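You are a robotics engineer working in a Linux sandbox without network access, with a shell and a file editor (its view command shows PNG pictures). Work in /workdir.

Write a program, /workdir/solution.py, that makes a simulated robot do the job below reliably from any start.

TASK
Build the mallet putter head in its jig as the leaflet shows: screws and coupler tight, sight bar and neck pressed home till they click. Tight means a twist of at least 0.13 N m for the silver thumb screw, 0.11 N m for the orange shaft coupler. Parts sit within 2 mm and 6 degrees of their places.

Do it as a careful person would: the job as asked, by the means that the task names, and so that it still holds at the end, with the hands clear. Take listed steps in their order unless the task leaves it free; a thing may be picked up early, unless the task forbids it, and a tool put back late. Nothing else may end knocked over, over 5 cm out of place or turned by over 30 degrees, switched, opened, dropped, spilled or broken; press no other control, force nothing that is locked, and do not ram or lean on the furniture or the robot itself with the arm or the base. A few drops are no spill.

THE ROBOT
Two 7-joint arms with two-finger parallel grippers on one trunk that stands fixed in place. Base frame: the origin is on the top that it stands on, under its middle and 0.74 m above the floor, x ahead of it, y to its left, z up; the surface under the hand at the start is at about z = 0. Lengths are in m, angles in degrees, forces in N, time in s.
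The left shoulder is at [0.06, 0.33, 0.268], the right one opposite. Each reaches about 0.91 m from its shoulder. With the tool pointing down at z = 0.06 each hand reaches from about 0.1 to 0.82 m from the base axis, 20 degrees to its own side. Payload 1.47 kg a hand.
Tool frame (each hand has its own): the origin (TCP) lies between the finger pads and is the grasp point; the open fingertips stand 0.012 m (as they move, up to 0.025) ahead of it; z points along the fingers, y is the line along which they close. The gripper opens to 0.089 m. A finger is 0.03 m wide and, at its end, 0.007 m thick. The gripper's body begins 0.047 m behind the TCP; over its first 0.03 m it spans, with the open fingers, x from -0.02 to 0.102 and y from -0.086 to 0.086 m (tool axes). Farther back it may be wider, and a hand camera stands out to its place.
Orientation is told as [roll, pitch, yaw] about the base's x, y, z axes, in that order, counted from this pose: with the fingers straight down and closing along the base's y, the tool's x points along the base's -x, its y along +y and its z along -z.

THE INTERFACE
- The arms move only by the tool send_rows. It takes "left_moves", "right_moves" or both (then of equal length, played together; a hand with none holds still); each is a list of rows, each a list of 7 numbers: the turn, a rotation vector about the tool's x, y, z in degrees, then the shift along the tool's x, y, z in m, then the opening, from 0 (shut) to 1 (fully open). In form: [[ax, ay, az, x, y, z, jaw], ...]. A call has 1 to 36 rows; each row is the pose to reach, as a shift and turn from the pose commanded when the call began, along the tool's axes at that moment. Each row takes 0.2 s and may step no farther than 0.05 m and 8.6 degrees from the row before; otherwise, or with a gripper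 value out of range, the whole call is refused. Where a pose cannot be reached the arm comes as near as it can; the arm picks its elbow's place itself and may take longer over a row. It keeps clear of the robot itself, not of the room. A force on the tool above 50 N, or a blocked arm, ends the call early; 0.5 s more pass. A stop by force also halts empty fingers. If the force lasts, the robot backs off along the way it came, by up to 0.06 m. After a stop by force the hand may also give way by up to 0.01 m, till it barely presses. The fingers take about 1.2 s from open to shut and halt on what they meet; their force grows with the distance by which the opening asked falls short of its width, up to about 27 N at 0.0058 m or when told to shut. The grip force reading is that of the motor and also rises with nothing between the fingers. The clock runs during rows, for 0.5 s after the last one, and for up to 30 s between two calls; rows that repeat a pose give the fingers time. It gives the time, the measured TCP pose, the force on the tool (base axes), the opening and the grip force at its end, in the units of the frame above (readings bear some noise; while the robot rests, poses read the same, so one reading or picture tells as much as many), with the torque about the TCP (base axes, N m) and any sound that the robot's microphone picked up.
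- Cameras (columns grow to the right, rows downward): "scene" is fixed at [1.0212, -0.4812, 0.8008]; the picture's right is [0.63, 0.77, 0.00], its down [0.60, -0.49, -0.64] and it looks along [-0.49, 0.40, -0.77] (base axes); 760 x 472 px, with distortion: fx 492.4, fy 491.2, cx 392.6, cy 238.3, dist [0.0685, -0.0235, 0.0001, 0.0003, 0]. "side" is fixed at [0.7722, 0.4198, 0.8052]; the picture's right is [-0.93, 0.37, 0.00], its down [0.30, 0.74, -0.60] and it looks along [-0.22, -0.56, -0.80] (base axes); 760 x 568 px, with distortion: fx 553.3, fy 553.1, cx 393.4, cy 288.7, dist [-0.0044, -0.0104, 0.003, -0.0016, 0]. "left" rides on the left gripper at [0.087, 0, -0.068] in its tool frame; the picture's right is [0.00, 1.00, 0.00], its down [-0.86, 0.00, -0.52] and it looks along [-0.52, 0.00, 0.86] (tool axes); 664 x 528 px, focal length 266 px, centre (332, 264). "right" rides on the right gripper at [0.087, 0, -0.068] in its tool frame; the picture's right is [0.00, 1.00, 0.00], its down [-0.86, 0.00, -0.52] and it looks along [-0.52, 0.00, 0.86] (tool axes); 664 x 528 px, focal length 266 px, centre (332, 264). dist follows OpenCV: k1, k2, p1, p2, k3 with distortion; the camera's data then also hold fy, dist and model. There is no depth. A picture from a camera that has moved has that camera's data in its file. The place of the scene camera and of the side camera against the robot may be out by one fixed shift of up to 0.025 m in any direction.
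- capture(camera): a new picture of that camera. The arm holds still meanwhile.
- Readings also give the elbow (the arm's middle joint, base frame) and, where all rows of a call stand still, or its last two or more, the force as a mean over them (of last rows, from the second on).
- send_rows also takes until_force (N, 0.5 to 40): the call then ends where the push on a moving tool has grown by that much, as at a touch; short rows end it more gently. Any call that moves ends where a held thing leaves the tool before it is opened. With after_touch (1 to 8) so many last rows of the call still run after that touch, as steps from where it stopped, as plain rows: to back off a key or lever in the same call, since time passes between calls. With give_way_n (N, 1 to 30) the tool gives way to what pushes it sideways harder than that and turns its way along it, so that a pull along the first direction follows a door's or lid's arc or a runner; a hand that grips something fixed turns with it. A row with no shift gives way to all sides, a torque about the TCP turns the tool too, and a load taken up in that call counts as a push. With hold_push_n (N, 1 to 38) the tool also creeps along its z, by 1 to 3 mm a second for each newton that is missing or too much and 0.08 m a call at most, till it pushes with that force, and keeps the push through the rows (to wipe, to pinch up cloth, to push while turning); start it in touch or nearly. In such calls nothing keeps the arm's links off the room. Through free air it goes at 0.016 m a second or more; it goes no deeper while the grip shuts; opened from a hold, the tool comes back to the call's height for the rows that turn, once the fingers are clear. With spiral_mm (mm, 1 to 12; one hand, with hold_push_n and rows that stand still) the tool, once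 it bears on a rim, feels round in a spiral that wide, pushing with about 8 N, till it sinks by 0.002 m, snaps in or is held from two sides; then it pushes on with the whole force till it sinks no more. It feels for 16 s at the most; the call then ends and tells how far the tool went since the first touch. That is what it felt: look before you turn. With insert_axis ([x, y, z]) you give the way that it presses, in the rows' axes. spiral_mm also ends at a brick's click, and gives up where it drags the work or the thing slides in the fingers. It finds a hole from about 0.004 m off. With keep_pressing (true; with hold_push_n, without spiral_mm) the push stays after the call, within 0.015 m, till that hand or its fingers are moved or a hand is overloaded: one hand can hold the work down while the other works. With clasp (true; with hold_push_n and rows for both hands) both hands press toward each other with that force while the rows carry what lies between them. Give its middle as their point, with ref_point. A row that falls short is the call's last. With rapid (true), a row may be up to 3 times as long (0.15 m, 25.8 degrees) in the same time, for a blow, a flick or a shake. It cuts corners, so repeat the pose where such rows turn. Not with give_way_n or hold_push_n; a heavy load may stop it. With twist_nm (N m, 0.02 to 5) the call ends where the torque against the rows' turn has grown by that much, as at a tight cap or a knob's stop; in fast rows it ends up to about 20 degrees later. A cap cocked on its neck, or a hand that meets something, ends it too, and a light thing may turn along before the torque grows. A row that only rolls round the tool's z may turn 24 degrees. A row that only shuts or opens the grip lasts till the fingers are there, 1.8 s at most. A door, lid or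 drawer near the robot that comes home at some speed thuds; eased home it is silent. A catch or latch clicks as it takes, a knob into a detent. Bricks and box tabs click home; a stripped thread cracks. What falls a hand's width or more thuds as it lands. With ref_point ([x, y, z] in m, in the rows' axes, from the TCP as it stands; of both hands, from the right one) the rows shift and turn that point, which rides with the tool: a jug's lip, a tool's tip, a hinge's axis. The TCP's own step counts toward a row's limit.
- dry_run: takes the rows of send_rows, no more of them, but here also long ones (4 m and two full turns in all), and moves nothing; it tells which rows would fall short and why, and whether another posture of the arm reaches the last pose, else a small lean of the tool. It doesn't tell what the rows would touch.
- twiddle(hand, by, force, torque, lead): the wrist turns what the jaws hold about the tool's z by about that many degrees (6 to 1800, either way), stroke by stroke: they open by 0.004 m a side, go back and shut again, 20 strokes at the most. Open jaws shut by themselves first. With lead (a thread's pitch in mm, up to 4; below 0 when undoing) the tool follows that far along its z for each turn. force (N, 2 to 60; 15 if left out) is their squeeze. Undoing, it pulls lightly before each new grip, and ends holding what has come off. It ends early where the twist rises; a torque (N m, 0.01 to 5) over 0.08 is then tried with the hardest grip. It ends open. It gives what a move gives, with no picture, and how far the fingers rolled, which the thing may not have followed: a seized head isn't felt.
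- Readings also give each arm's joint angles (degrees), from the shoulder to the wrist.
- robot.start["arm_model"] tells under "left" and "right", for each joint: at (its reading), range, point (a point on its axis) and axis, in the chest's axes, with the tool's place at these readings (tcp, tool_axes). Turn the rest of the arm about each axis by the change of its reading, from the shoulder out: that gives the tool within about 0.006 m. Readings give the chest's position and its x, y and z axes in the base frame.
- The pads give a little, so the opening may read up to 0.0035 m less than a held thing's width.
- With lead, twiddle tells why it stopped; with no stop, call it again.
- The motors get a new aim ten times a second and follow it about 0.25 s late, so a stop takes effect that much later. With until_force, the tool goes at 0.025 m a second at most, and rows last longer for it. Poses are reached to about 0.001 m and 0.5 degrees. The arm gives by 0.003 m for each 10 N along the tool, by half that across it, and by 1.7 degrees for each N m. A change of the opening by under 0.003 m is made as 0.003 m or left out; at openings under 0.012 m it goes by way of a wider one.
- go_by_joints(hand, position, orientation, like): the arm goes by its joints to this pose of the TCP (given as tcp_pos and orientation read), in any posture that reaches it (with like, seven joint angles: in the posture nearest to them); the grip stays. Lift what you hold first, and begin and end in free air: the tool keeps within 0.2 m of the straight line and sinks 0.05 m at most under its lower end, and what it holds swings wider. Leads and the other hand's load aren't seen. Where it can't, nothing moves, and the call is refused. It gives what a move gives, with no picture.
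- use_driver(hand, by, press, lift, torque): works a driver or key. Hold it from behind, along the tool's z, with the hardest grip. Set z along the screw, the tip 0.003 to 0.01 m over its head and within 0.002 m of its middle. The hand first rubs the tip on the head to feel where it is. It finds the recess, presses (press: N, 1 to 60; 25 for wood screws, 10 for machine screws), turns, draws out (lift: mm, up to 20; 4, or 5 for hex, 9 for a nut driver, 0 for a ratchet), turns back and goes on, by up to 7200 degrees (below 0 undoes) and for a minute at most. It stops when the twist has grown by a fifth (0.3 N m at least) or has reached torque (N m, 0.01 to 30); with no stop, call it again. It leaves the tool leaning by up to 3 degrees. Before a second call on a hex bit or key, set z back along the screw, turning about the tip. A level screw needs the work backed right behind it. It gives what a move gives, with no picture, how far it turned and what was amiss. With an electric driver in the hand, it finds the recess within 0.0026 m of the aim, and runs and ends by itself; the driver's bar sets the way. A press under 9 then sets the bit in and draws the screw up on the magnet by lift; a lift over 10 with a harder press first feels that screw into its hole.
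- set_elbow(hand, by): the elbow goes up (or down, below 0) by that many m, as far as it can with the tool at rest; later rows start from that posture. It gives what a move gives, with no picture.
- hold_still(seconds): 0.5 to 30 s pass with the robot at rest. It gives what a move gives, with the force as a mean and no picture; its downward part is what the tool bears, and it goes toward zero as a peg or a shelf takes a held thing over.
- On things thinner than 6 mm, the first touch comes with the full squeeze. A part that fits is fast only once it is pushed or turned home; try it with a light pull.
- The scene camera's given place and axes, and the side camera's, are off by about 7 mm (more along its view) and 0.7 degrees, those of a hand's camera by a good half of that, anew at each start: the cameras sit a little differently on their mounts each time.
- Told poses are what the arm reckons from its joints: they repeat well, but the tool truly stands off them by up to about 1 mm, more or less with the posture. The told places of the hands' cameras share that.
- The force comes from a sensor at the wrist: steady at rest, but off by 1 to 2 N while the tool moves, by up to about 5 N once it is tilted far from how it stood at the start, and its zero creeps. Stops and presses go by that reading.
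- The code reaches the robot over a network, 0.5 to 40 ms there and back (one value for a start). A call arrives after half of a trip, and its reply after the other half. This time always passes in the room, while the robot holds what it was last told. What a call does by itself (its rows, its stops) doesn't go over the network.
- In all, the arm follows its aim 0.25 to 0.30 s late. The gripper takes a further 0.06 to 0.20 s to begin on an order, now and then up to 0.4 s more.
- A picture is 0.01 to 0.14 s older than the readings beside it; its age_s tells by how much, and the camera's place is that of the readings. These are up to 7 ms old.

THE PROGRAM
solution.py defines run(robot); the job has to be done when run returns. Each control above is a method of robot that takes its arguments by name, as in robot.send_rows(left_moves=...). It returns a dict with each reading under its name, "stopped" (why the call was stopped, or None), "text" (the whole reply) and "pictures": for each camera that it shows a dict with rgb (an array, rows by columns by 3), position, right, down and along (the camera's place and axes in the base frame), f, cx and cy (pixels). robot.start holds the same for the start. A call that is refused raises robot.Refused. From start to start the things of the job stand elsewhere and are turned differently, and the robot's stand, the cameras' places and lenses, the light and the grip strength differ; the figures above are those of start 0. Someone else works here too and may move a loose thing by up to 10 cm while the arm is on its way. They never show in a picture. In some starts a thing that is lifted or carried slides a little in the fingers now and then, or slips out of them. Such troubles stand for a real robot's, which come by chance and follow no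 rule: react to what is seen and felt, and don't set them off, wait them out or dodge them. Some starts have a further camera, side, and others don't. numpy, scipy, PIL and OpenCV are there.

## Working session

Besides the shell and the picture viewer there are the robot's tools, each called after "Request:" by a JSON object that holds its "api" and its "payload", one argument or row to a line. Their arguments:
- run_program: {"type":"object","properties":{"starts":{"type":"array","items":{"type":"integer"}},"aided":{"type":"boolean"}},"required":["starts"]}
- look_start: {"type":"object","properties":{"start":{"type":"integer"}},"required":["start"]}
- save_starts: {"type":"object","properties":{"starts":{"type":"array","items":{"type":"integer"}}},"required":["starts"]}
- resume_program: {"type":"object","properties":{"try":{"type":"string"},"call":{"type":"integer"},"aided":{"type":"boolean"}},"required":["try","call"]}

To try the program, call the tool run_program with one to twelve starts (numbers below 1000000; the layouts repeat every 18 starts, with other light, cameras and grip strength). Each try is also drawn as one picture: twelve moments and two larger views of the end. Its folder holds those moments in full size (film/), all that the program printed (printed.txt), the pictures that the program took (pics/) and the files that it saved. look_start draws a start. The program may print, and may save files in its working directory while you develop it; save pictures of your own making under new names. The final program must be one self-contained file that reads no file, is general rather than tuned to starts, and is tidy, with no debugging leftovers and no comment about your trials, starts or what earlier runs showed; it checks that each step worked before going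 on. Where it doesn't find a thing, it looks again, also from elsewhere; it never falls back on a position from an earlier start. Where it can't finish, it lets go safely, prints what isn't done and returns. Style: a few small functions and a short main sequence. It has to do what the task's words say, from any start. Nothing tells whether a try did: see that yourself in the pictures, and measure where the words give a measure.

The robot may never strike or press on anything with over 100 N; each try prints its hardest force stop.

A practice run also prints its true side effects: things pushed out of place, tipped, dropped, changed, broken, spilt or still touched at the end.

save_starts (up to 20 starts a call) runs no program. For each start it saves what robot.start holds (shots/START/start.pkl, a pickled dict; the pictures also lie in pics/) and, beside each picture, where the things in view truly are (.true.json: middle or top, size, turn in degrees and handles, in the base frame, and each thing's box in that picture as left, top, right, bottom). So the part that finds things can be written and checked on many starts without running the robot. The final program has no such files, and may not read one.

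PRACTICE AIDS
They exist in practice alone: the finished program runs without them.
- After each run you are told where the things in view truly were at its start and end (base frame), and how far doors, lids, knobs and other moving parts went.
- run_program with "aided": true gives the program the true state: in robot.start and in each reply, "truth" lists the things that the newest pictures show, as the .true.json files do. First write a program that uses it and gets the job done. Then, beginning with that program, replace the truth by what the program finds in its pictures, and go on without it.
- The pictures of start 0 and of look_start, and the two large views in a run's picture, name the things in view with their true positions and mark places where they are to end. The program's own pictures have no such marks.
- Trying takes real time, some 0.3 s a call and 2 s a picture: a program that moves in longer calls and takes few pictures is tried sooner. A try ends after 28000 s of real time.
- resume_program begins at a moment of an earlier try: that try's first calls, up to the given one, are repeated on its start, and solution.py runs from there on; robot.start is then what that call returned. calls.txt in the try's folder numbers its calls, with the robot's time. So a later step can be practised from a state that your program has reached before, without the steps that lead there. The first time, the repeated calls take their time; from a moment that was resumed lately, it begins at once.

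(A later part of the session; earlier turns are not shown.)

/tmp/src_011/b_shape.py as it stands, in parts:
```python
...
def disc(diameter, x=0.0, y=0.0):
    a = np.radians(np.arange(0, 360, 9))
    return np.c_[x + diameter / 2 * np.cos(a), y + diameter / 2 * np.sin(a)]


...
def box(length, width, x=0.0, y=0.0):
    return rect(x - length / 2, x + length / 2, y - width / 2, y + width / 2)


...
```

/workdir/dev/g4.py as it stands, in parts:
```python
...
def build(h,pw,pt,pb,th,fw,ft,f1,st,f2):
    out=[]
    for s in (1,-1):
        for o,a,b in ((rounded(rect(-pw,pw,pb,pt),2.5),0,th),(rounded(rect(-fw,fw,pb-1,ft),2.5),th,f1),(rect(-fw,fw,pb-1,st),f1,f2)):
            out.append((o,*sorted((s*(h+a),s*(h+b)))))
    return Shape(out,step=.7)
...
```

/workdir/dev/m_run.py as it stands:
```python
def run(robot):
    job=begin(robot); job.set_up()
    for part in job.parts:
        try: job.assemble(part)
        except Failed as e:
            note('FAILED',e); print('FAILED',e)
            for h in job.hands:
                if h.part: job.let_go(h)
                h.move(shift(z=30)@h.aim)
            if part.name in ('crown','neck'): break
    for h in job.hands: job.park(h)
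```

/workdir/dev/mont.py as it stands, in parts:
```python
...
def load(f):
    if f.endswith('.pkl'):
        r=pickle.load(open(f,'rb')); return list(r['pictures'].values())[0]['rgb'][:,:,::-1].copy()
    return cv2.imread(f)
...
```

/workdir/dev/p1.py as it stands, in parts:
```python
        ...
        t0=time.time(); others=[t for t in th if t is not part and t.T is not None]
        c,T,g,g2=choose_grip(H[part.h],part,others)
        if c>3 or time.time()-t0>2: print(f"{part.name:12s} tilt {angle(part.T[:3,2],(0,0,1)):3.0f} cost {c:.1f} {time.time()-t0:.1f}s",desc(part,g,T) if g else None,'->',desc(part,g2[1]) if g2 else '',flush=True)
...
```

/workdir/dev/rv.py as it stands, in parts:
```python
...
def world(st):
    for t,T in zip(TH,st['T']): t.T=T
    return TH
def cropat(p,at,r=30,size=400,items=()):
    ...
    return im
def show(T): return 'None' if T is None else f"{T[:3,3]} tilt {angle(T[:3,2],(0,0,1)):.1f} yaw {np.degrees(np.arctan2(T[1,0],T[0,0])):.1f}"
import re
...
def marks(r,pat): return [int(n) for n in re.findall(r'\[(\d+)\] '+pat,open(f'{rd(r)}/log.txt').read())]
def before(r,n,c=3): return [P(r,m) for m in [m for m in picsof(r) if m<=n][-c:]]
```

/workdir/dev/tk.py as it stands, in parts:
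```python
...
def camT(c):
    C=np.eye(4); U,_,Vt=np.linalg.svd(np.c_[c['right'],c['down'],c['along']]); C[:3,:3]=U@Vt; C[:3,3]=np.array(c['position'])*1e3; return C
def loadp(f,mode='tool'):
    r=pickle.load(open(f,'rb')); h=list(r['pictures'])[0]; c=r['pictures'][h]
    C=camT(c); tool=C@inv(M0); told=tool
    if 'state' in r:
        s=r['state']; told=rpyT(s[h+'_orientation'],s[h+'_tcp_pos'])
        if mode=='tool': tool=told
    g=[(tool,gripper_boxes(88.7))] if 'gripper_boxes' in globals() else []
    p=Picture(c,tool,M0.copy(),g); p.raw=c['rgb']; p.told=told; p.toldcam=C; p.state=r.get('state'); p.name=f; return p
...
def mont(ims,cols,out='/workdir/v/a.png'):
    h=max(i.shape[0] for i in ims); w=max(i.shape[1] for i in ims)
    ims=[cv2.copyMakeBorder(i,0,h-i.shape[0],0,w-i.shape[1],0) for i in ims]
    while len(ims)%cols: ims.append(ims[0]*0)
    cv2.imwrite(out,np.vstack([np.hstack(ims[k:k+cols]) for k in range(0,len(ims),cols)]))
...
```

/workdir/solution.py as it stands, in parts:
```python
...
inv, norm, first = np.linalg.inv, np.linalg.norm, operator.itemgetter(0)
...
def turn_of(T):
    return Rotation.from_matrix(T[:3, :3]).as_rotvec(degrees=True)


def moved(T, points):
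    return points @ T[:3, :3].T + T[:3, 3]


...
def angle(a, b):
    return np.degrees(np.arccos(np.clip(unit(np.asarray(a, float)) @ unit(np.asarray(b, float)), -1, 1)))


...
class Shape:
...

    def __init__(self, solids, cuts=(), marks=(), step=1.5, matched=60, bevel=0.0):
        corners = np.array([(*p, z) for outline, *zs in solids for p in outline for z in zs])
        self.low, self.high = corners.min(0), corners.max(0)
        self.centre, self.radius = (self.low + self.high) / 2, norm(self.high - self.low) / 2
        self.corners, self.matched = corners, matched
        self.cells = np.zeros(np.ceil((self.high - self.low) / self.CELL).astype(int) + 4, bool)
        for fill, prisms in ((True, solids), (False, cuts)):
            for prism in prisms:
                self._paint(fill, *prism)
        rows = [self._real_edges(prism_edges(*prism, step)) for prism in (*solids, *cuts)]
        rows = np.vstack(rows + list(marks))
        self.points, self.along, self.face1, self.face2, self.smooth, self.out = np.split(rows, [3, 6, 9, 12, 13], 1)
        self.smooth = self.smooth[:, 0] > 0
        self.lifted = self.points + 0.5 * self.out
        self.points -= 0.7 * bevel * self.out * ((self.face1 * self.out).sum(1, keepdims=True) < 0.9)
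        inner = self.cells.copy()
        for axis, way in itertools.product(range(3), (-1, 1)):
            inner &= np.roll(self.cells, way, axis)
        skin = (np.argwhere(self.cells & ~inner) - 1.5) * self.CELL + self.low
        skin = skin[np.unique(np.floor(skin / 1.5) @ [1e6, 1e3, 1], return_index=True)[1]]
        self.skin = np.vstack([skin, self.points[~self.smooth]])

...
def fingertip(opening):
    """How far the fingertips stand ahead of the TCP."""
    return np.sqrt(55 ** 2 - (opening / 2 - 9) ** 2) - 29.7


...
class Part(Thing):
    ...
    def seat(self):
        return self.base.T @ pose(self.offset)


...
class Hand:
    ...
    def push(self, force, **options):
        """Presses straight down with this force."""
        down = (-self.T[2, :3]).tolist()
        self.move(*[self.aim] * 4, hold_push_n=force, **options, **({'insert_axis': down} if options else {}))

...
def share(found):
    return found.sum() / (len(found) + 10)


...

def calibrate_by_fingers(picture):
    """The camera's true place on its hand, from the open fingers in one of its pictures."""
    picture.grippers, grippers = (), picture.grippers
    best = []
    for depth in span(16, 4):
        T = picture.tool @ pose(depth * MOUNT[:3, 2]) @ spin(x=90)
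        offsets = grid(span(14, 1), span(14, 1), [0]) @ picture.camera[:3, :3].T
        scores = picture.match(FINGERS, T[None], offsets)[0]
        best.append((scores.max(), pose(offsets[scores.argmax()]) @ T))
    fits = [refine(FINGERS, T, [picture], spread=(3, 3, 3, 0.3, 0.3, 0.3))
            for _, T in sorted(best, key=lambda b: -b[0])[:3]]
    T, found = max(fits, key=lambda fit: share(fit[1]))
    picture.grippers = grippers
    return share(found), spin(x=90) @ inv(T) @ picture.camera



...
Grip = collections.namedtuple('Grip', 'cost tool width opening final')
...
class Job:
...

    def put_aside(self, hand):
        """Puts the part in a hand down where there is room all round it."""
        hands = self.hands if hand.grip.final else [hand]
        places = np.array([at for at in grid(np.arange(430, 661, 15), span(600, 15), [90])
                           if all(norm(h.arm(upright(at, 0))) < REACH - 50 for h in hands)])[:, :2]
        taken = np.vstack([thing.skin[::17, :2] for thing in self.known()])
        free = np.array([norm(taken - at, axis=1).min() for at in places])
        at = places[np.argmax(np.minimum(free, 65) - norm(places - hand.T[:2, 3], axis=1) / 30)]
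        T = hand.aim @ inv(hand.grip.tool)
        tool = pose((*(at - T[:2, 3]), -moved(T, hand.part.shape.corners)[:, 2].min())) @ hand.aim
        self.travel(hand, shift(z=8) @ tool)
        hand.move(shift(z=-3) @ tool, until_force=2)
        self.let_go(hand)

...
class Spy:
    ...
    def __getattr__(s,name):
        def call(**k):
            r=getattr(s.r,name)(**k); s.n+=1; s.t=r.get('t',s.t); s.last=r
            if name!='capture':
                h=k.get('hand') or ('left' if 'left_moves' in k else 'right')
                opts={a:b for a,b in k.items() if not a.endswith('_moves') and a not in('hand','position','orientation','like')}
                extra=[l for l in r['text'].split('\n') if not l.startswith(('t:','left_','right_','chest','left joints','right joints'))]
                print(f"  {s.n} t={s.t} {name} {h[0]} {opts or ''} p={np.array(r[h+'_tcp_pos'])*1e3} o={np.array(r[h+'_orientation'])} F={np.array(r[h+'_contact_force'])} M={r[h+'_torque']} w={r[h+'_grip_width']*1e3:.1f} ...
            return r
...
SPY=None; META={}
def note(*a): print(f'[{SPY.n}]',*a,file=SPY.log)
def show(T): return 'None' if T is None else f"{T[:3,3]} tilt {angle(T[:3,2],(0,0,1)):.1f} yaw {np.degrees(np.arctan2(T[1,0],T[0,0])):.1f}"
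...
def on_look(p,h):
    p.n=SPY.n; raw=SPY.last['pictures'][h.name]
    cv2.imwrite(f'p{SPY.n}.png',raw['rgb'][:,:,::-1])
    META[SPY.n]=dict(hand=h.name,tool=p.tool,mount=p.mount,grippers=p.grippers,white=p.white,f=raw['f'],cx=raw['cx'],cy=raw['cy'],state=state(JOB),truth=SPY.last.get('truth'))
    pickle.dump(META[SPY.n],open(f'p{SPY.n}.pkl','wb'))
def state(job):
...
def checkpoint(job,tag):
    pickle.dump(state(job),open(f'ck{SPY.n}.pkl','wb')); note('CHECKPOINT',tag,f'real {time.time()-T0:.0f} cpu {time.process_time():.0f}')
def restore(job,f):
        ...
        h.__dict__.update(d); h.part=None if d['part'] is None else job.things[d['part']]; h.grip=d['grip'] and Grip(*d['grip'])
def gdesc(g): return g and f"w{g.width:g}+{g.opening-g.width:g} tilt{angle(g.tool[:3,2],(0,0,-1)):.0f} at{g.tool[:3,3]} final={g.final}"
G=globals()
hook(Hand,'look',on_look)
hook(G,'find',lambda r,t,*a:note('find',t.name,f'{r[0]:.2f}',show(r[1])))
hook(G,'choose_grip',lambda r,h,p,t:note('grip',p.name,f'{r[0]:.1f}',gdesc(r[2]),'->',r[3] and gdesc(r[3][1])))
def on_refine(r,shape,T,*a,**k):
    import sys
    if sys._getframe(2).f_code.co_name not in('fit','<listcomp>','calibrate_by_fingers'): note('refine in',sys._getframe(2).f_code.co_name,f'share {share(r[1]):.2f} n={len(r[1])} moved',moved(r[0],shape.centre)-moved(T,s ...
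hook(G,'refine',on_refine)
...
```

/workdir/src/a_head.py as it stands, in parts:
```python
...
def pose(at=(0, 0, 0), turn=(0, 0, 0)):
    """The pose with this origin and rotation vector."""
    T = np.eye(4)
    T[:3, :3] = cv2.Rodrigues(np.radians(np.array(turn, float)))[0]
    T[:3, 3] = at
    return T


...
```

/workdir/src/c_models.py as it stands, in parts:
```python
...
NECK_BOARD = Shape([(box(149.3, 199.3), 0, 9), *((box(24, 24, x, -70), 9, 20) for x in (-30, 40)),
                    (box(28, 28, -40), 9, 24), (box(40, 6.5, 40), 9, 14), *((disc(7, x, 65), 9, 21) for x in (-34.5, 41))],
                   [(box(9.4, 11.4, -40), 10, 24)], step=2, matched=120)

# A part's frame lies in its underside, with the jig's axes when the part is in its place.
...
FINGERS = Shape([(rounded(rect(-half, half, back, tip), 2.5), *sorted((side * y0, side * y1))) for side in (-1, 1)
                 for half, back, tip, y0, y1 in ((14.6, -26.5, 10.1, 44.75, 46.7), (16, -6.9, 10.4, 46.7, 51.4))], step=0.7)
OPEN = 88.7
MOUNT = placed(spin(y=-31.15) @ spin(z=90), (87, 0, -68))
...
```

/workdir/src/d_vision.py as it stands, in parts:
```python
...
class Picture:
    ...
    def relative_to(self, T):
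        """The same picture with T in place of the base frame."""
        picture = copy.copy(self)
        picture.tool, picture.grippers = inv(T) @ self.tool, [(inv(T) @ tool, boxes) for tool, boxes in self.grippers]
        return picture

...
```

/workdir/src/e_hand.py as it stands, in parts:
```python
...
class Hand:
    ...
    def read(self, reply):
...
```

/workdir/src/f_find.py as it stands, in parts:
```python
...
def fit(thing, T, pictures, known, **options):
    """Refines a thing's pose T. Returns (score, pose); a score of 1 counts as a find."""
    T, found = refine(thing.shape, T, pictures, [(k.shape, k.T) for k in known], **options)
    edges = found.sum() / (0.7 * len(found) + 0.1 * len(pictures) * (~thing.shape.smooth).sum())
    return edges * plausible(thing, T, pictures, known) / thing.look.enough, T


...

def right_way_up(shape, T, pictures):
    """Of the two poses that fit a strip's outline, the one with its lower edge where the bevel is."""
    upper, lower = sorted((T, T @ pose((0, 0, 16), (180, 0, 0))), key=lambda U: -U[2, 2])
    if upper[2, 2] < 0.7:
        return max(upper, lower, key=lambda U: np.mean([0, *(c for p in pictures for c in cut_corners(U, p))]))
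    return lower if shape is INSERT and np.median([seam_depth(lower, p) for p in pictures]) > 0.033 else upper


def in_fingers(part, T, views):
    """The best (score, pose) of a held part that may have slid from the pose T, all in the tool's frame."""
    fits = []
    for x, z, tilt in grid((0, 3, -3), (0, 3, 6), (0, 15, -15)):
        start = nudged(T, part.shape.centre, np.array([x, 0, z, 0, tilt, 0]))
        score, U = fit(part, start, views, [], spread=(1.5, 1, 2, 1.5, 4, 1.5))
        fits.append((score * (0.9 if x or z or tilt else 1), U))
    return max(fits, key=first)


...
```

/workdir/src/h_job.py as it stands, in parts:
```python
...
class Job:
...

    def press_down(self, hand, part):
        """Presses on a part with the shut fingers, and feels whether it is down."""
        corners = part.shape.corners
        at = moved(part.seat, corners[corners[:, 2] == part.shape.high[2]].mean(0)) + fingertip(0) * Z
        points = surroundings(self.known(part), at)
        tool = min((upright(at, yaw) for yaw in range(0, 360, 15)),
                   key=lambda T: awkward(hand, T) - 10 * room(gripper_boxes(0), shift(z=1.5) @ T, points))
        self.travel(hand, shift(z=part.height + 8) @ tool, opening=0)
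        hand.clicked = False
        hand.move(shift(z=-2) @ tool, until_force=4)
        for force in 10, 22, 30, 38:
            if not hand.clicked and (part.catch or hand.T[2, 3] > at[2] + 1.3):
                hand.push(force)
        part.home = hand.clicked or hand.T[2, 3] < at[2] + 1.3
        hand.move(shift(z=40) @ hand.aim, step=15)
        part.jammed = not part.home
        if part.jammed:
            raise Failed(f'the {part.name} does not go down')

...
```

```bash
cd /workdir; cat > dev/harness.py <<'EOF'


# ---- dev harness
import pickle,time,os,traceback,sys
np.set_printoptions(precision=1,suppress=True,linewidth=200)
RESUME=None
class Spy:
    def __init__(s,robot,n=0): s.r,s.start,s.n,s.log,s.t,s.Refused=robot,robot.start,n,open('log.txt','w',buffering=1),0,robot.Refused
    def __getattr__(s,name):
        def call(**k):
            try: r=getattr(s.r,name)(**k)
            except s.Refused as e:
                s.n+=1; print(f'  {s.n} REFUSED {name} {e}',file=s.log); raise
            s.n+=1; s.t=r.get('t',s.t); s.last=r
            if name!='capture':
                h=k.get('hand') or ('left' if 'left_moves' in k else 'right')
                opts={a:b for a,b in k.items() if not a.endswith('_moves') and a not in('hand','position','orientation','like','insert_axis')}
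                extra=[l for l in r['text'].split('\n') if not l.startswith(('t:','left_','right_','chest','left joints','right joints'))]
                print(f"  {s.n} t={s.t} {name} {h[0]} {opts or ''} p={np.array(r[h+'_tcp_pos'])*1e3} o={np.array(r[h+'_orientation'])} F={np.array(r[h+'_contact_force'])} M={r[h+'_torque']} w={r[h+'_grip_width']*1e3:.1f}/{r[h+'_grasp_force']} j={np.int32(r[h+'_joint angles'])}",*extra,r['stopped'] and name=='twiddle' and 'STOPPED='+r['stopped'] or '',file=s.log)
            return r
        return call
SPY=None; META={}
def note(*a): print(f'[{SPY.n}]',*a,file=SPY.log)
def show(T): return 'None' if T is None else f"{T[:3,3]} tilt {angle(T[:3,2],(0,0,1)):.1f} yaw {np.degrees(np.arctan2(T[1,0],T[0,0])):.1f}"
def hook(owner,name,after=None,before=None,error=None):
    f=owner[name] if isinstance(owner,dict) else getattr(owner,name)
    def g(*a,**k):
        if before: before(*a,**k)
        try: r=f(*a,**k)
        except Exception as e:
            if error: error(e,*a,**k)
            raise
        if after: after(r,*a,**k)
        return r
    owner.__setitem__(name,g) if isinstance(owner,dict) else setattr(owner,name,g)
def caller(): 
    f=sys._getframe(3)
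    while f.f_code.co_name.startswith('<') or f.f_code.co_name=='g': f=f.f_back
    return f.f_code.co_name
def on_look(p,h):
    p.n=SPY.n; raw=SPY.last['pictures'][h.name]
    cv2.imwrite(f'p{SPY.n}.png',raw['rgb'][:,:,::-1])
    META[SPY.n]=dict(hand=h.name,tool=p.tool,mount=p.mount,grippers=p.grippers,white=p.white,f=raw['f'],cx=raw['cx'],cy=raw['cy'],state=state(JOB),truth=SPY.last.get('truth'))
    pickle.dump(META[SPY.n],open(f'p{SPY.n}.pkl','wb'))
def state(job):
    ix=lambda p:None if p is None else job.things.index(p)
    return dict(T=[t.T for t in job.things],flags=[{k:getattr(t,k) for k in('near','home','jammed','rests') if hasattr(t,k)} for t in job.things],hands=[dict(mount=h.mount,white=h.white,opening=h.opening,part=ix(h.part),grip=h.grip and tuple(h.grip),aim=h.aim) for h in job.hands])
def checkpoint(job,tag):
    pickle.dump(state(job),open(f'ck{SPY.n}.pkl','wb')); note('CHECKPOINT',tag,f't {SPY.t} real {time.time()-T0:.0f} cpu {time.process_time():.0f}')
def restore(job,f):
    s=pickle.load(open(f,'rb'))
    for t,T,fl in zip(job.things,s['T'],s['flags']): t.T=T; t.__dict__.update(fl)
    for h,d in zip(job.hands,s['hands']):
        h.__dict__.update(d); h.part=None if d['part'] is None else job.things[d['part']]; h.grip=d['grip'] and Grip(*d['grip'])
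def gdesc(g): return g and f"w{g.width:g}+{g.opening-g.width:g} tilt{angle(g.tool[:3,2],(0,0,-1)):.0f} at{g.tool[:3,3]} final={g.final}"
G=globals()
hook(Hand,'look',on_look)
hook(G,'find',lambda r,t,*a:note('find',t.name,f'{r[0]:.2f}',show(r[1])))
hook(G,'choose_grip',lambda r,h,p,t:note('grip',p.name,h.name,f'{r[0]:.1f}',gdesc(r[2]),'->',r[3] and gdesc(r[3][1])))
def on_refine(r,shape,T,*a,**k):
    c=caller()
    if c not in('fit','calibrate_by_fingers'): note('refine in',c,f'share {share(r[1]):.2f} n={len(r[1])} moved',moved(r[0],shape.centre)-moved(T,shape.centre),turn_of(r[0]@inv(T)),show(r[0]))
hook(G,'refine',on_refine)
def on_locate(r,t,*a):
    if caller()!='find': note('locate',t.name,f'{r[0]:.2f}',show(r[1]),'moved',r[1] is not None and t.T is not None and moved(r[1],t.shape.centre)-t.centre)
hook(G,'locate',on_locate)
def on_fit(r,t,T,*a,**k):
    if caller()=='check': FITS.append(r)
FITS=[]
hook(G,'fit',on_fit)
def on_check(r,j,h,p):
    if FITS:
        s,T=max(FITS,key=first); note('check',p.name,f'{s:.2f}',(inv(p.seat)@T)[:3,3],turn_of(inv(p.seat)@T),'home',p.home); FITS.clear()
hook(Job,'check',on_check,error=on_check)
hook(G,'right_way_up',lambda r,s,T,p:note('way up',show(r)))
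hook(G,'in_fingers',lambda r,p,T,v:note('in_fingers',p.name,f'{r[0]:.2f} slid',moved(r[1],p.shape.centre)-moved(T,p.shape.centre),turn_of(r[1]@inv(T))))
hook(Hand,'wrench',lambda r,h,t:note(f'wrench {r:.3f}'))
hook(Job,'line_up',lambda r,j,h:note('tool',r[0][:3,3],'short',r[1]))
hook(Job,'press_down',lambda r,j,h,p:note('pressed',p.name,'top at',(p.seat[2,3]+p.shape.high[2]+fingertip(0)).round(1)))
hook(Job,'assemble',lambda r,j,p:checkpoint(j,'placed '+p.name))
hook(Job,'set_up',lambda r,j:checkpoint(j,'setup'))
hook(Job,'pick_up',lambda r,j,p:checkpoint(j,'picked '+p.name))
hook(Job,'fetch',lambda r,j,p:checkpoint(j,'fetched '+p.name))
hook(Job,'put_aside',lambda r,j,h:note('PUT ASIDE'))
def on_fail(e,j,p):
    note('FAILED',repr(e)); print(f'[{SPY.n}] t={SPY.t}',str(e)[:90])
    if not isinstance(e,j.troubles): traceback.print_exc(file=SPY.log)
hook(Job,'step',error=on_fail); hook(Job,'recover',lambda r,j,*a,**k:checkpoint(j,'recovered'),error=lambda e,j,p,**k:on_fail(e,j,p))
def on_job(r,job,robot):
    global JOB
    JOB=job
    if RESUME:
        restore(job,f'/workdir/runs/{RESUME[0]}/ck{RESUME[1]}.pkl'); job.set_up=lambda:None
        f=job.assemble; job.assemble=lambda p:None if p.home else f(p)
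hook(Job,'__init__',on_job)
real_run=run
def run(robot):
    global SPY,T0
    T0=time.time(); SPY=Spy(robot,RESUME[1] if RESUME else 0)
    real_run(SPY); note('END',[p.name for p in JOB.parts if not p.home])
EOF
cat > dev/build.sh <<'EOF'
#!/bin/bash
# usage: build.sh [dev/harness.py extra.py ...]   (no args = final build)
cd /workdir; cat src/[a-z]_*.py "$@" > solution.py
EOF
rm dev/m_run.py; dev/build.sh dev/harness.py; timeout 100 python -c "
import time;t=time.time()
import solution
print(time.time()-t)"; awk 'length>120{print FILENAME":"FNR": "length}' src/*.py; cat dev/tk.py; cat dev/rv.py; cat dev/p1.py; cat dev/par.sh; cat dev/c1.py; ls runs
```

```text
0.621880054473877
src/c_models.py:20: 123
src/c_models.py:40: 124
# dev toolkit: loads src/*.py into one namespace
import glob,pickle,sys
from scipy.spatial import cKDTree
for _f in sorted(glob.glob('/workdir/src/[a-y]_*.py')): exec(compile(open(_f).read(),_f,'exec'))
def rpyT(o,p): 
    T=np.eye(4); T[:3,:3]=Rotation.from_euler('xyz',o,degrees=True).as_matrix(); T=T@DOWN; T[:3,3]=np.array(p)*1e3; return T
M0=placed(spin(y=-31.15)@spin(z=90),(87,0,-68))
def camT(c):
    C=np.eye(4); U,_,Vt=np.linalg.svd(np.c_[c['right'],c['down'],c['along']]); C[:3,:3]=U@Vt; C[:3,3]=np.array(c['position'])*1e3; return C
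def loadp(f,mode='tool'):
    r=pickle.load(open(f,'rb')); h=list(r['pictures'])[0]; c=r['pictures'][h]
    C=camT(c); tool=C@inv(M0); told=tool
    if 'state' in r:
        s=r['state']; told=rpyT(s[h+'_orientation'],s[h+'_tcp_pos'])
        if mode=='tool': tool=told
    g=[(tool,gripper_boxes(88.7))] if 'gripper_boxes' in globals() else []
    p=Picture(c,tool,M0.copy(),g); p.raw=c['rgb']; p.told=told; p.toldcam=C; p.state=r.get('state'); p.name=f; return p
def draw(p,items,scale=3,crop=None,pad=25):
    img=cv2.resize(p.raw[:,:,::-1],None,fx=scale,fy=scale,interpolation=cv2.INTER_CUBIC); allp=[]
    for it in items:
        shape,T=it[:2]
        idx,px,n=p.outline(shape,inv(p.camera)@T,it[2] if len(it)>2 else ()); allp.append(px)
        for u in (px+.5)*scale-.5: cv2.circle(img,tuple(np.int32(np.round(u*16))),12,(255,0,255),-1,cv2.LINE_AA,4)
    if crop:
        c=(p.pixels(moved(inv(p.camera)@items[0][1],items[0][0].centre))*scale).astype(int); r=int(crop*scale)
        img=cv2.getRectSubPix(img,(2*r,2*r),(float(c[0]),float(c[1])))
    return img
def ortho(p,T,x0,x1,y0,y1,s):
    X,Y=np.meshgrid(np.arange(x0,x1,s),np.arange(y0,y1,s),indexing='ij'); P=moved(T,np.dstack([X,Y,X*0]))
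    uv=p.pixels(moved(inv(p.camera),P)).astype(np.float32)
    im=cv2.remap(p.raw[:,:,::-1].copy(),uv[...,0],uv[...,1],cv2.INTER_CUBIC).astype(np.float32)
    im[~p.covers(P.reshape(-1,3)).reshape(X.shape)]=np.nan
    return im
def gridimg(im,x0,y0,s,g=5):
    im=np.ascontiguousarray(np.nan_to_num(im).clip(0,255).astype(np.uint8)); ov=im.copy()
    for x in np.arange(np.ceil(x0/g)*g,x0+im.shape[0]*s,g):
        r=int(round((x-x0)/s)); ov[min(r,im.shape[0]-1)]=(0,0,255); cv2.putText(im,f'{x:g}',(0,r),0,.4,(0,160,0),1)
    for y in np.arange(np.ceil(y0/g)*g,y0+im.shape[1]*s,g):
        c=int(round((y-y0)/s)); ov[:,min(c,im.shape[1]-1)]=(0,0,255); cv2.putText(im,f'{y:g}',(c,12),0,.4,(0,160,0),1)
    return cv2.addWeighted(im,.75,ov,.25,0)
def mont(ims,cols,out='/workdir/v/a.png'):
    h=max(i.shape[0] for i in ims); w=max(i.shape[1] for i in ims)
    ims=[cv2.copyMakeBorder(i,0,h-i.shape[0],0,w-i.shape[1],0) for i in ims]
    while len(ims)%cols: ims.append(ims[0]*0)
    cv2.imwrite(out,np.vstack([np.hstack(ims[k:k+cols]) for k in range(0,len(ims),cols)]))
np.set_printoptions(precision=2,suppress=True,linewidth=160)
def fitdims(build,dims,views,spread=(3,3,3,2,2,2),reaches=(5,4,3,2,1.5,1.5,1.5),groups=None,dspread=1.5,others=None):
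    """views: list of (picture, T). groups: pose index per view (shared correction). Returns dims, poses."""
    names=list(dims); d0=np.array([dims[n] for n in names],float); d=d0.copy()
    groups=list(range(len(views))) if groups is None else groups; G=max(groups)+1
    X=np.zeros((G,6)); spread=np.array(spread,float)
    for reach in reaches:
        S=build(**dict(zip(names,d))); key=lambda s:np.c_[s.points,5*s.along,3*s.face1,3*s.face2]
        D=[]
        for k in range(len(d)):
            S2=build(**dict(zip(names,d+np.eye(len(d))[k]*.1))); dist,j=cKDTree(key(S2)).query(key(S)); e=S2.points[j]-S.points
            e-=S.along*(e*S.along).sum(1,keepdims=True); e[norm(e,axis=1)>.25]=0; e[norm(e,axis=1)<.02]=0; D.append(e/.1)
        Js,ms,ws=[],[],[]
        for n,((p,T),g) in enumerate(zip(views,groups)):
            f=lambda x:inv(p.camera)@T@pose(x[:3],x[3:]); A=f(X[g])
            idx,px,nn=p.outline(S,A,others[n] if others else ())
            if not len(idx): continue
            m,w=p.nearest_edges(px,nn,reach); J=np.zeros((len(idx),len(d)+6*G))
            for k in range(len(d)): J[:,k]=((p.pixels(moved(A,S.points[idx]+.01*D[k][idx]))-px)*nn).sum(1)*100
            for k in range(6): J[:,len(d)+6*g+k]=((p.pixels(moved(f(X[g]+np.eye(6)[k]*.01),S.points[idx]))-px)*nn).sum(1)*100
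            Js.append(J); ms.append(m); ws.append(w)
        J,m,c=np.vstack(Js),np.concatenate(ms),np.concatenate(ws); sp=np.r_[np.full(len(d),dspread),np.tile(spread,G)]; x=np.r_[d-d0,X.ravel()]; st=0*x
        for sc in (1,.5,.3,.3):
            w=c/(1+((m-J@st)/(sc*reach))**2)**2/reach**2
            H=J.T*w@J+np.diag(sp**-2); st=np.linalg.solve(H,J.T*w@m-x/sp**2)
        d=d+st[:len(d)]; X=X+st[len(d):].reshape(G,6)
    sd=np.sqrt(np.diag(inv(H)))
    print('found',(c*np.exp(-((m-J@st)/.9)**2)).mean().round(3),' '.join(f'{n}={v:.2f}({s:.2f})' for n,v,s in zip(names,d,sd)))
    return dict(zip(names,d)),[T@pose(X[g,:3],X[g,3:]) for (p,T),g in zip(views,groups)],X
# run viewer helpers
exec(open('/workdir/dev/tk.py').read())
import os
TH=make_things()
def rd(run): return glob.glob(f'/workdir/runs/{run:03d}_*')[0] if isinstance(run,int) else '/workdir/runs/'+run
def P(run,n):
    d=rd(run); m=pickle.load(open(f'{d}/p{n}.pkl','rb')); m['rgb']=cv2.imread(f'{d}/p{n}.png')[:,:,::-1].copy()
    p=Picture(m,m['tool'],m['mount'],m['grippers'],m['white']); p.raw=m['rgb']; p.state=m['state']; p.hand=m['hand']; p.n=n; p.truth=m.get('truth'); return p
def world(st):
    for t,T in zip(TH,st['T']): t.T=T
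    return TH
def cropat(p,at,r=30,size=400,items=()):
    c=moved(inv(p.camera),np.array(at,float)); u=p.pixels(c); R=r*p.f/c[2]; s=size/(2*R)
    A=np.array([[s,0,size/2-s*u[0]],[0,s,size/2-s*u[1]]])
    im=cv2.warpAffine(p.raw[:,:,::-1],A,(size,size),flags=cv2.INTER_CUBIC)
    for it in items:
        idx,px,n=p.outline(it[0],inv(p.camera)@it[1],it[2] if len(it)>2 else ())
        for q in px@A[:,:2].T+A[:,2]: cv2.circle(im,tuple(np.int32(np.round(q*16))),14,(255,0,255),-1,cv2.LINE_AA,4)
    cv2.putText(im,str(p.n),(3,14),0,.5,(0,255,255),1)
    return im
def show(T): return 'None' if T is None else f"{T[:3,3]} tilt {angle(T[:3,2],(0,0,1)):.1f} yaw {np.degrees(np.arctan2(T[1,0],T[0,0])):.1f}"
import re
def picsof(r): return sorted(int(os.path.basename(f)[1:-4]) for f in glob.glob(f'{rd(r)}/p[0-9]*.pkl'))
def marks(r,pat): return [int(n) for n in re.findall(r'\[(\d+)\] '+pat,open(f'{rd(r)}/log.txt').read())]
def before(r,n,c=3): return [P(r,m) for m in [m for m in picsof(r) if m<=n][-c:]]
exec(open('/workdir/dev/c1.py').read())
import time
class FakeRobot: start=pickle.load(open('shots/0/start.pkl','rb'))
H={'l':Hand(FakeRobot,'left'),'r':Hand(FakeRobot,'right')}
NM={'insert':'face insert','screw':'thumb screw','bar':'sight bar'}
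TH=make_things()
def load_found(n):
    th=TH
    for t in th: t.T=None
    for name,h,T,s in pickle.load(open(f'dev/found{n}.pkl','rb')):
        for t in th:
            if t.name==NM.get(name,name) and t.T is None: t.T=T; t.h=h; break
    return th
def desc(part,g,T=None):
    c=[p for a,w,p in part.holds if w==g.width]; L=inv(g.tool); q=min((moved(L,np.array(p,float)) for p in c),key=lambda q:min(abs(abs(q[0])-a) for a in (0,5,9,11,12.5,14))+min(abs(fingertip(g.width)-q[2]-d) for d in (4.5,3,1.5)))
    s=f"w{g.width:g}+{g.opening-g.width:g} tilt{angle(g.tool[:3,2],(0,0,-1)):.0f} z{moved(g.tool,q)[2]:.0f} px{q[0]:.1f} d{fingertip(g.width)-q[2]:.1f}"
    if T is not None: l,y=lean_and_yaw(T@g.tool); s+=f" lean{norm(l):.0f} yaw{y%360:.0f}"
    return s
if __name__=='__main__':
  for n in map(int,sys.argv[1:]):
    th=load_found(n); print('==',n,flush=True)
    for part in th[3:]:
        t0=time.time(); others=[t for t in th if t is not part and t.T is not None]
        c,T,g,g2=choose_grip(H[part.h],part,others)
        if c>3 or time.time()-t0>2: print(f"{part.name:12s} tilt {angle(part.T[:3,2],(0,0,1)):3.0f} cost {c:.1f} {time.time()-t0:.1f}s",desc(part,g,T) if g else None,'->',desc(part,g2[1]) if g2 else '',flush=True)
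        part.T=None
#!/bin/bash
# par.sh script "args1" "args2"
export OMP_NUM_THREADS=1 OPENBLAS_NUM_THREADS=1; cd /workdir
python3 $1 $2 > /tmp/a.txt 2>&1 & python3 $1 $3 > /tmp/b.txt 2>&1; wait; cat /tmp/a.txt /tmp/b.txt
exec(open('/workdir/dev/tk.py').read())
K=pickle.load(open('dev/mounts.pkl','rb'))
def L0(name):
    p=loadp(f'runs/003_start0/{name}.pkl'); h='l' if name[:3] in('scr','cou','bar','nec','fer') or name[0]=='l' else 'r'
    p.mount=K[h+'0']; return p
def cropat(p,at,r=30,size=400):
    c=moved(inv(p.camera),np.array(at,float)); u=p.pixels(c); R=r*p.f/c[2]; s=size/(2*R)
    A=np.array([[s,0,size/2-s*u[0]],[0,s,size/2-s*u[1]]])
    return cv2.warpAffine(p.raw[:,:,::-1],A,(size,size),flags=cv2.INTER_CUBIC)
import json
@functools.cache
def truth(n):
    seen={}
    for f in glob.glob(f'shots/{n%18}/pics/*true.json'):
        for t in json.load(open(f))['things']: seen[(t['name'],tuple(t.get('centre',t.get('top'))))]=t
    out=list(seen.values())
    for f in glob.glob(f'runs/00[56]_start{n}/[lr]?.pkl'):
        for t in pickle.load(open(f,'rb')).get('truth') or []:
            if not any(u['name']==t['name'] and norm(ctr(u)-ctr(t))<8 for u in out): out.append(t)
    return out
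def tr(n,word): return [t for t in truth(n) if word in t['name']]
def ctr(t): return np.array(t['centre'])*1e3
SW={int(d.split('start')[1]):d for d in glob.glob('runs/00[56]_*')}
def sweep(n,h,ks=('o',*range(9))):
    P=[loadp(f'{SW[n]}/{h}{k}.pkl') for k in ks]
    for p in P: p.mount=K[h+str(n)]
    return P
def L2(name):
    p=loadp(f'runs/004_start2/{name}.pkl'); p.mount=K[list(pickle.load(open(p.name,'rb'))['pictures'])[0][0]+'2']; return p
002_start0
003_start0
004_start2
005_start12
005_start16
005_start17
006_start10
006_start11
006_start14
006_start3
006_start4
006_start5
006_start7
006_start9
007_start0
008_start0
008_start2
009_start0
009_start2
010_start0
011_start0
011_start12
011_start17
011_start2
011_start3
011_start5
```

```bash
cd /workdir; python3 - <<'EOF'
import re
s=open('dev/p1.py').read()
s=s.replace("t.T=T; t.h=h; break","t.T=T@pose((0,0,33.7),(180,0,0)) if name=='coupler' else T; t.h=h; break")
s=s.replace("if c>3 or time","if c>5 or time")
open('dev/p1.py','w').write(s)
s=open('src/c_models.py').read()
s=s.replace("""                    (box(28, 28, -40), 9, 24), (box(40, 6.5, 40), 9, 14), *((disc(7, x, 65), 9, 21) for x in (-34.5, 41))],
""","""                    (box(28, 28, -40), 9, 24), (box(40, 6.5, 40), 9, 14),
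                    *((disc(7, x, 65), 9, 21) for x in (-34.5, 41))],
""")
s=s.replace("""                 for half, back, tip, y0, y1 in ((14.6, -26.5, 10.1, 44.75, 46.7), (16, -6.9, 10.4, 46.7, 51.4))], step=0.7)""","""                 for half, back, tip, y0, y1 in ((14.6, -26.5, 10.1, 44.75, 46.7), (16, -6.9, 10.4, 46.7, 51.4))],
                step=0.7)""")
open('src/c_models.py','w').write(s)
EOF
timeout 550 dev/par.sh dev/p1.py "3 4 5 7 9" "10 11 12 14 16 17"
```

```text
== 3
thumb screw  tilt  97 cost 8.3 1.2s w9.6+8 tilt96 z12 px12.5 d4.5 lean1 yaw133 -> w19.4+8 tilt0 z22 px0.0 d4.5
thumb screw  tilt  95 cost 6.6 0.6s w9.6+8 tilt90 z12 px-12.5 d4.5 lean5 yaw102 -> w19.4+8 tilt0 z22 px0.0 d4.5
sight bar    tilt 179 cost 5.4 0.2s w50+8 tilt180 z6 px0.0 d3.0 lean1 yaw98 -> w18+8 tilt0 z8 px0.0 d4.5
coupler      tilt  88 cost 11.8 4.2s w33.7+8 tilt90 z17 px-9.0 d4.5 lean2 yaw116 -> 
== 4
thumb screw  tilt  64 cost 11.3 0.9s w19.4+8 tilt72 z22 px0.0 d4.5 lean8 yaw158 -> 
thumb screw  tilt  67 cost 17.5 3.1s w19.4+8 tilt84 z22 px12.5 d3.0 lean22 yaw124 -> 
sight bar    tilt   2 cost 6.7 1.1s w18+8 tilt0 z8 px0.0 d1.5 lean2 yaw170 -> 
coupler      tilt  90 cost 10.7 4.0s w33.7+8 tilt90 z17 px-5.0 d4.5 lean1 yaw107 -> 
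== 5
blue weight  tilt  91 cost 6.7 1.3s w16+8 tilt90 z13 px-12.5 d4.5 lean1 yaw87 -> w16+8 tilt0 z13 px0.0 d4.5
thumb screw  tilt  97 cost 8.3 0.4s w9.6+8 tilt96 z12 px12.5 d4.5 lean1 yaw173 -> w19.4+8 tilt0 z22 px0.0 d4.5
thumb screw  tilt  97 cost 10.6 1.9s w19.4+8 tilt96 z22 px-5.0 d4.5 lean1 yaw158 -> 
ferrule      tilt  91 cost 6.7 0.8s w14.6+8 tilt90 z14 px-12.5 d4.5 lean2 yaw262 -> w14.6+8 tilt0 z14 px0.0 d4.5
coupler      tilt  90 cost 10.2 2.7s w19+8 tilt90 z15 px0.0 d4.5 lean1 yaw254 -> 
== 7
thumb screw  tilt  96 cost 6.9 0.4s w9.6+8 tilt96 z12 px-12.5 d4.5 lean1 yaw86 -> w19.4+8 tilt0 z22 px0.0 d4.5
thumb screw  tilt  98 cost 6.5 0.3s w9.6+8 tilt96 z12 px-12.5 d4.5 lean2 yaw249 -> w19.4+8 tilt0 z22 px0.0 d4.5
ferrule      tilt  91 cost 8.2 0.8s w14.6+8 tilt90 z14 px12.5 d4.5 lean1 yaw172 -> w14.6+8 tilt0 z14 px0.0 d4.5
coupler      tilt  73 cost 15.3 3.2s w19+8 tilt84 z15 px0.0 d1.5 lean11 yaw246 -> 
== 9
thumb screw  tilt 178 cost 5.2 1.0s w9.6+8 tilt180 z12 px0.0 d4.5 lean2 yaw180 -> w19.4+8 tilt0 z22 px0.0 d3.0
thumb screw  tilt  99 cost 11.1 1.2s w19.4+8 tilt96 z22 px-5.0 d4.5 lean3 yaw178 -> 
sight bar    tilt   2 cost 5.3 0.5s w18+8 tilt0 z8 px0.0 d1.5 lean2 yaw180 -> 
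coupler      tilt  76 cost 10.9 1.3s w33.7+8 tilt90 z17 px0.0 d4.5 lean14 yaw212 -> 
== 10
damper       tilt   5 cost 9.5 3.2s w5+8 tilt0 z13 px0.0 d1.5 lean5 yaw92 -> 
thumb screw  tilt  96 cost 10.6 1.9s w19.4+8 tilt96 z22 px-5.0 d4.5 lean1 yaw217 -> 
thumb screw  tilt  98 cost 10.8 2.8s w26.5+8 tilt90 z13 px5.0 d4.5 lean8 yaw196 -> 
sight bar    tilt 180 cost 5.2 0.2s w50+8 tilt180 z6 px-0.0 d3.0 lean0 yaw173 -> w18+8 tilt0 z8 px0.0 d4.5
coupler      tilt  89 cost 11.1 1.7s w19+5 tilt90 z4 px-11.0 d3.0 lean15 yaw98 -> w19+8 tilt0 z15 px0.0 d4.5
== 11
thumb screw  tilt  98 cost 9.7 2.9s w9.6+8 tilt90 z12 px-12.5 d3.0 lean18 yaw289 -> w19.4+8 tilt0 z22 px0.0 d4.5
thumb screw  tilt  97 cost 10.3 3.4s w26.5+8 tilt90 z13 px0.0 d4.5 lean8 yaw146 -> 
coupler      tilt  90 cost 7.5 0.8s w19+8 tilt90 z4 px11.0 d4.5 lean1 yaw191 -> w19+8 tilt0 z15 px0.0 d4.5
== 12
damper       tilt  89 cost 14.0 0.2s w58+8 tilt90 z8 px-5.0 d1.5 lean1 yaw94 -> w5+8 tilt0 z13 px0.0 d4.5
blue weight  tilt  92 cost 8.2 1.1s w16+8 tilt90 z13 px12.5 d4.5 lean2 yaw180 -> w16+8 tilt0 z13 px0.0 d4.5
gold weight  tilt  90 cost 6.2 0.8s w16+8 tilt90 z13 px-12.5 d4.5 lean1 yaw179 -> w16+8 tilt0 z13 px0.0 d4.5
thumb screw  tilt  97 cost 10.3 1.5s w26.5+8 tilt90 z13 px0.0 d4.5 lean7 yaw229 -> 
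thumb screw  tilt  95 cost 7.7 0.8s w9.6+5 tilt90 z12 px-12.5 d4.5 lean5 yaw237 -> w19.4+8 tilt0 z22 px0.0 d4.5
ferrule      tilt  91 cost 6.2 0.7s w14.6+8 tilt90 z14 px-12.5 d4.5 lean1 yaw182 -> w14.6+8 tilt0 z14 px0.0 d4.5
coupler      tilt  93 cost 14.1 5.0s w33.7+8 tilt90 z17 px9.0 d3.0 lean16 yaw102 -> 
== 14
blue weight  tilt  94 cost 8.3 1.1s w16+8 tilt90 z13 px12.5 d4.5 lean4 yaw177 -> w16+8 tilt0 z13 px0.0 d4.5
thumb screw  tilt  62 cost 29.6 1.7s w19.4+8 tilt72 z22 px0.0 d4.5 lean10 yaw120 -> 
thumb screw  tilt  96 cost 12.1 3.4s w26.5+8 tilt90 z13 px-9.0 d4.5 lean6 yaw96 -> 
coupler      tilt  90 cost 7.3 1.0s w19+8 tilt90 z4 px-11.0 d4.5 lean1 yaw304 -> w19+8 tilt0 z15 px0.0 d4.5
== 16
thumb screw  tilt  96 cost 6.3 0.3s w9.6+8 tilt96 z12 px-12.5 d4.5 lean1 yaw166 -> w19.4+8 tilt0 z22 px0.0 d4.5
thumb screw  tilt  95 cost 10.8 1.9s w19.4+8 tilt90 z22 px5.0 d4.5 lean5 yaw252 -> 
sight bar    tilt  85 cost 7.1 0.3s w50+8 tilt96 z6 px5.0 d3.0 lean11 yaw269 -> w18+8 tilt0 z8 px0.0 d4.5
coupler      tilt  73 cost 12.4 1.7s w33.7+8 tilt90 z17 px0.0 d3.0 lean17 yaw214 -> 
== 17
face insert  tilt  91 cost 6.8 0.1s w58+8 tilt90 z8 px-9.0 d3.0 lean2 yaw181 -> w8+8 tilt0 z13 px0.0 d4.5
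blue weight  tilt  88 cost 6.7 0.6s w16+8 tilt90 z13 px-12.5 d4.5 lean2 yaw89 -> w16+8 tilt0 z13 px0.0 d4.5
thumb screw  tilt  99 cost 14.2 6.7s w9.6+8 tilt108 z12 px-11.0 d1.5 lean16 yaw204 -> w19.4+8 tilt0 z22 px0.0 d3.0
thumb screw  tilt  96 cost 6.3 0.4s w9.6+8 tilt96 z12 px-12.5 d4.5 lean1 yaw195 -> w19.4+8 tilt0 z22 px0.0 d4.5
coupler      tilt  89 cost 6.7 0.4s w19+8 tilt90 z4 px-11.0 d4.5 lean1 yaw296 -> w19+8 tilt0 z15 px0.0 d4.5
```

```bash
cd /workdir; cat > dev/t.py <<'EOF'
exec(open('/workdir/dev/rv.py').read())
import time
for r in sys.argv[1:]:
    r='011_start'+r
    for n in marks(r,'CHECKPOINT lined up'):
        p=before(r,n,1)[0]; st=p.state; th=world(st)
        h=[h for h in st['hands'] if h['part'] is not None][0]; part=th[h['part']]; g=Grip(*h['grip'])
        if part.name=='coupler': continue
        t0=time.time(); s,T=in_fingers(part,inv(g.tool),[p.relative_to(p.tool)])
        c=moved(inv(g.tool),part.shape.centre)
        print(r,n,f'{part.name:12s} {s:.2f}',moved(T@g.tool,c)-c,turn_of(T@g.tool),f'{time.time()-t0:.1f}s')
EOF
timeout 550 dev/par.sh dev/t.py "0 2 3" "5 12 17"
```

```text
011_start0 75 face insert  0.77 [-0.12 -0.04 -0.18] [ 0.75  0.88 -1.1 ] 0.2s
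011_start0 101 damper       1.00 [-0.24  0.16 -0.47] [ 0.02  0.2  -0.96] 0.1s
011_start0 127 blue weight  1.39 [-0.12 -0.01  0.33] [-0.05 -1.28  0.01] 0.1s
011_start0 154 blue weight  1.53 [0.09 0.19 0.14] [-0.38 -0.16  0.  ] 0.1s
011_start0 180 gold weight  1.35 [-0.08  0.26  0.14] [0.5  1.05 0.  ] 0.1s
011_start0 206 gold weight  1.45 [-0.31  0.12  0.23] [-0.19  2.45  0.01] 0.1s
011_start0 232 crown        1.27 [-0.51  0.25  0.6 ] [ 0.1  -0.4   0.01] 0.4s
011_start0 274 thumb screw  0.99 [-0.32  0.02  0.28] [ 0.35 -0.26 -0.01] 0.1s
011_start0 324 thumb screw  1.32 [ 0.11 -0.    0.26] [ 0.02  0.44 -0.01] 0.2s
011_start0 355 sight bar    0.80 [ 0.28  0.04 -0.13] [-0.02  0.02  0.13] 0.2s
011_start0 383 neck         1.00 [-0.34  0.02 -0.48] [ 0.14 -0.87  0.12] 0.3s
011_start0 410 ferrule      1.04 [ 0.25 -0.24 -0.49] [  0.17 -11.77  -0.  ] 0.2s
011_start2 75 face insert  0.88 [-0.1  -0.09 -0.49] [ 0.11  0.2  -0.15] 0.2s
011_start2 102 damper       1.16 [ 3.18 -0.12  5.79] [ 0.26 14.   -0.62] 0.1s
011_start2 129 blue weight  1.43 [ 0.09 -0.04  1.63] [-0.15  1.51  0.01] 0.1s
011_start2 155 blue weight  1.45 [ 0.06  0.05 -0.05] [ 0.   -3.    0.01] 0.1s
011_start2 182 gold weight  1.52 [-0.09 -0.16  0.36] [ 0.16  1.17 -0.  ] 0.1s
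011_start2 208 gold weight  1.36 [-0.22  0.04  0.48] [-0.26  1.39  0.01] 0.1s
011_start2 234 crown        1.23 [-0.66  0.08  0.41] [-0.09 -0.23 -0.17] 0.3s
011_start2 290 thumb screw  1.15 [-0.7   0.08  0.27] [-0.07 -0.37 -0.  ] 0.2s
011_start2 357 thumb screw  1.30 [ 0.09 -0.07  0.19] [ 0.42 -0.31  0.01] 0.1s
011_start2 396 sight bar    0.84 [ 0.49 -0.27  0.83] [ 0.36  1.1  -0.21] 0.2s
011_start2 423 neck         1.06 [ 0.15 -0.19 -0.75] [ 0.85 -1.61 -0.29] 0.3s
011_start2 450 ferrule      1.24 [ 0.21 -0.32  0.36] [ 0.26  1.45 -0.  ] 0.2s
011_start3 75 face insert  0.89 [ 0.09 -0.24 -0.  ] [ 0.66 -0.17 -0.21] 0.2s
011_start3 102 damper       1.00 [ 3.96 -0.06  6.53] [ 0.11 -1.97 -0.37] 0.1s
011_start3 128 blue weight  1.51 [-0.16  0.08  0.69] [-0.19  1.9   0.01] 0.1s
011_start3 154 blue weight  1.39 [0.16 0.42 0.42] [-0.02 -2.21  0.  ] 0.1s
011_start3 181 gold weight  1.45 [-0.05 -0.09  0.65] [-0.12  1.87  0.02] 0.1s
011_start3 207 gold weight  1.60 [-0.22 -0.    0.58] [0.02 2.13 0.  ] 0.1s
011_start3 233 crown        1.11 [ 0.23  0.43 -0.17] [0.5  0.14 0.02] 0.4s
011_start3 275 thumb screw  1.09 [-0.35  0.01  0.63] [ 0.22 -0.12 -0.02] 0.2s
011_start3 328 thumb screw  1.50 [-0.13 -0.02  0.4 ] [ 0.33  0.24 -0.01] 0.1s
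011_start3 381 sight bar    0.79 [ 1.02  0.06 -0.76] [ 0.2   0.89 -0.05] 0.2s
011_start3 410 neck         1.09 [ 0.96 -0.07 -0.5 ] [ 0.1   1.56 -0.29] 0.3s
011_start3 437 ferrule      1.12 [ 0.36  0.08 -0.06] [ 0.09  0.57 -0.  ] 0.2s
011_start5 75 face insert  0.88 [ 0.21 -0.14  0.05] [ 0.33 -1.53 -0.3 ] 0.2s
011_start5 133 blue weight  1.65 [0.23 0.04 0.73] [-0.09 -0.41  0.01] 0.1s
011_start5 160 blue weight  1.67 [-0.02  0.07  0.02] [-0.25 -4.47  0.  ] 0.1s
011_start5 186 gold weight  1.54 [-0.11 -0.12  0.51] [0.22 2.06 0.02] 0.1s
011_start5 213 gold weight  1.69 [-0.25 -0.11 -0.23] [ 0.12  0.99 -0.02] 0.1s
011_start5 239 crown        1.24 [-0.87  0.38  0.17] [ 0.71  0.29 -0.02] 0.4s
011_start5 280 thumb screw  1.12 [0.09 0.06 0.39] [-0.16  1.48  0.  ] 0.2s
011_start5 347 thumb screw  1.14 [-0.3  -0.1   1.79] [-0.41 -1.8  -0.  ] 0.1s
011_start5 385 sight bar    1.05 [-0.3  0.1  0.3] [ 0.2  -0.94 -0.13] 0.2s
011_start5 412 neck         1.15 [-0.24  0.07  2.08] [-0.21 -3.23  0.05] 0.3s
011_start5 455 ferrule      1.05 [-0.5  -0.01 -1.07] [-0.2 -0.9 -0. ] 0.2s
011_start12 75 face insert  0.35 [-0.06  0.22 -0.29] [0.08 0.29 0.15] 0.2s
011_start12 116 damper       0.87 [-0.23  0.04  5.59] [-0.07 16.36 -0.88] 0.1s
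011_start12 144 blue weight  1.45 [-0.04 -0.21  0.04] [-0.16 -1.56 -0.01] 0.1s
011_start12 185 blue weight  1.58 [ 0.11 -0.12  1.71] [0.03 1.05 0.01] 0.1s
011_start12 228 gold weight  1.29 [-2.86  0.1   2.4 ] [ 0.28  2.99 -0.01] 0.1s
011_start12 255 crown        0.90 [-0.64  0.28  4.96] [ 0.78  3.77 -0.03] 0.3s
011_start17 92 face insert  0.58 [ 0.45 -0.05  0.49] [0.19 0.25 0.01] 0.2s
011_start17 120 damper       1.37 [ 0.27 -0.03 -0.  ] [ 0.85 -0.2  -0.2 ] 0.1s
011_start17 161 blue weight  1.48 [ 0.43 -0.07  1.19] [-0.12 -2.83  0.  ] 0.1s
011_start17 188 blue weight  1.58 [ 0.51 -0.01 -0.14] [ 0.   -0.44 -0.01] 0.1s
011_start17 214 gold weight  1.67 [-0.31 -0.01  0.32] [0.11 1.92 0.01] 0.1s
011_start17 240 gold weight  1.33 [-0.15 -0.17  0.54] [ 0.29  1.26 -0.01] 0.1s
011_start17 266 crown        1.12 [-0.12  0.42 -0.09] [ 0.28 -0.04 -0.22] 0.3s
011_start17 308 thumb screw  1.23 [-0.32  0.14  0.4 ] [-0.31  1.41 -0.  ] 0.1s
```

```bash
cd /workdir; cat > dev/t.py <<'EOF'
exec(open('/workdir/dev/rv.py').read())
ims=[]
for r,n in ((2,102),(3,102),(12,116),(12,75),(0,410),(12,228),(12,255),(17,92)):
    r=f'011_start{r}'
    p=before(r,n,1)[0]; st=p.state; th=world(st)
    h=[h for h in st['hands'] if h['part'] is not None][0]; part=th[h['part']]; g=Grip(*h['grip'])
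    s,T=in_fingers(part,inv(g.tool),[p.relative_to(p.tool)])
    s0,T0=fit(part,inv(g.tool),[p.relative_to(p.tool)],[],spread=(1.5,1,2,1.5,4,1.5))
    print(r,n,s,s0)
    c=moved(p.tool@inv(g.tool),part.shape.centre); R=max(part.shape.radius*1.3,22)
    ims+=[cropat(p,c,R,380,[(part.shape,p.tool@inv(g.tool))]),cropat(p,c,R,380,[(part.shape,p.tool@T)])]
mont(ims,4)
EOF
timeout 100 python3 dev/t.py
```

```text
011_start2 102 1.162831202078277 1.1275000428223794
011_start3 102 0.9962993636035203 0.9657947940753331
011_start12 116 0.8664414998665687 0.8384666878009784
011_start12 75 0.3548686540487955 0.3548686540487955
011_start0 410 1.0439455861408233 1.0209910069563608
011_start12 228 1.2890001045922255 1.1134295798002378
011_start12 255 0.8990285685807189 0.7284396679150887
011_start17 92 0.5793884917277239 0.5793884917277239
```

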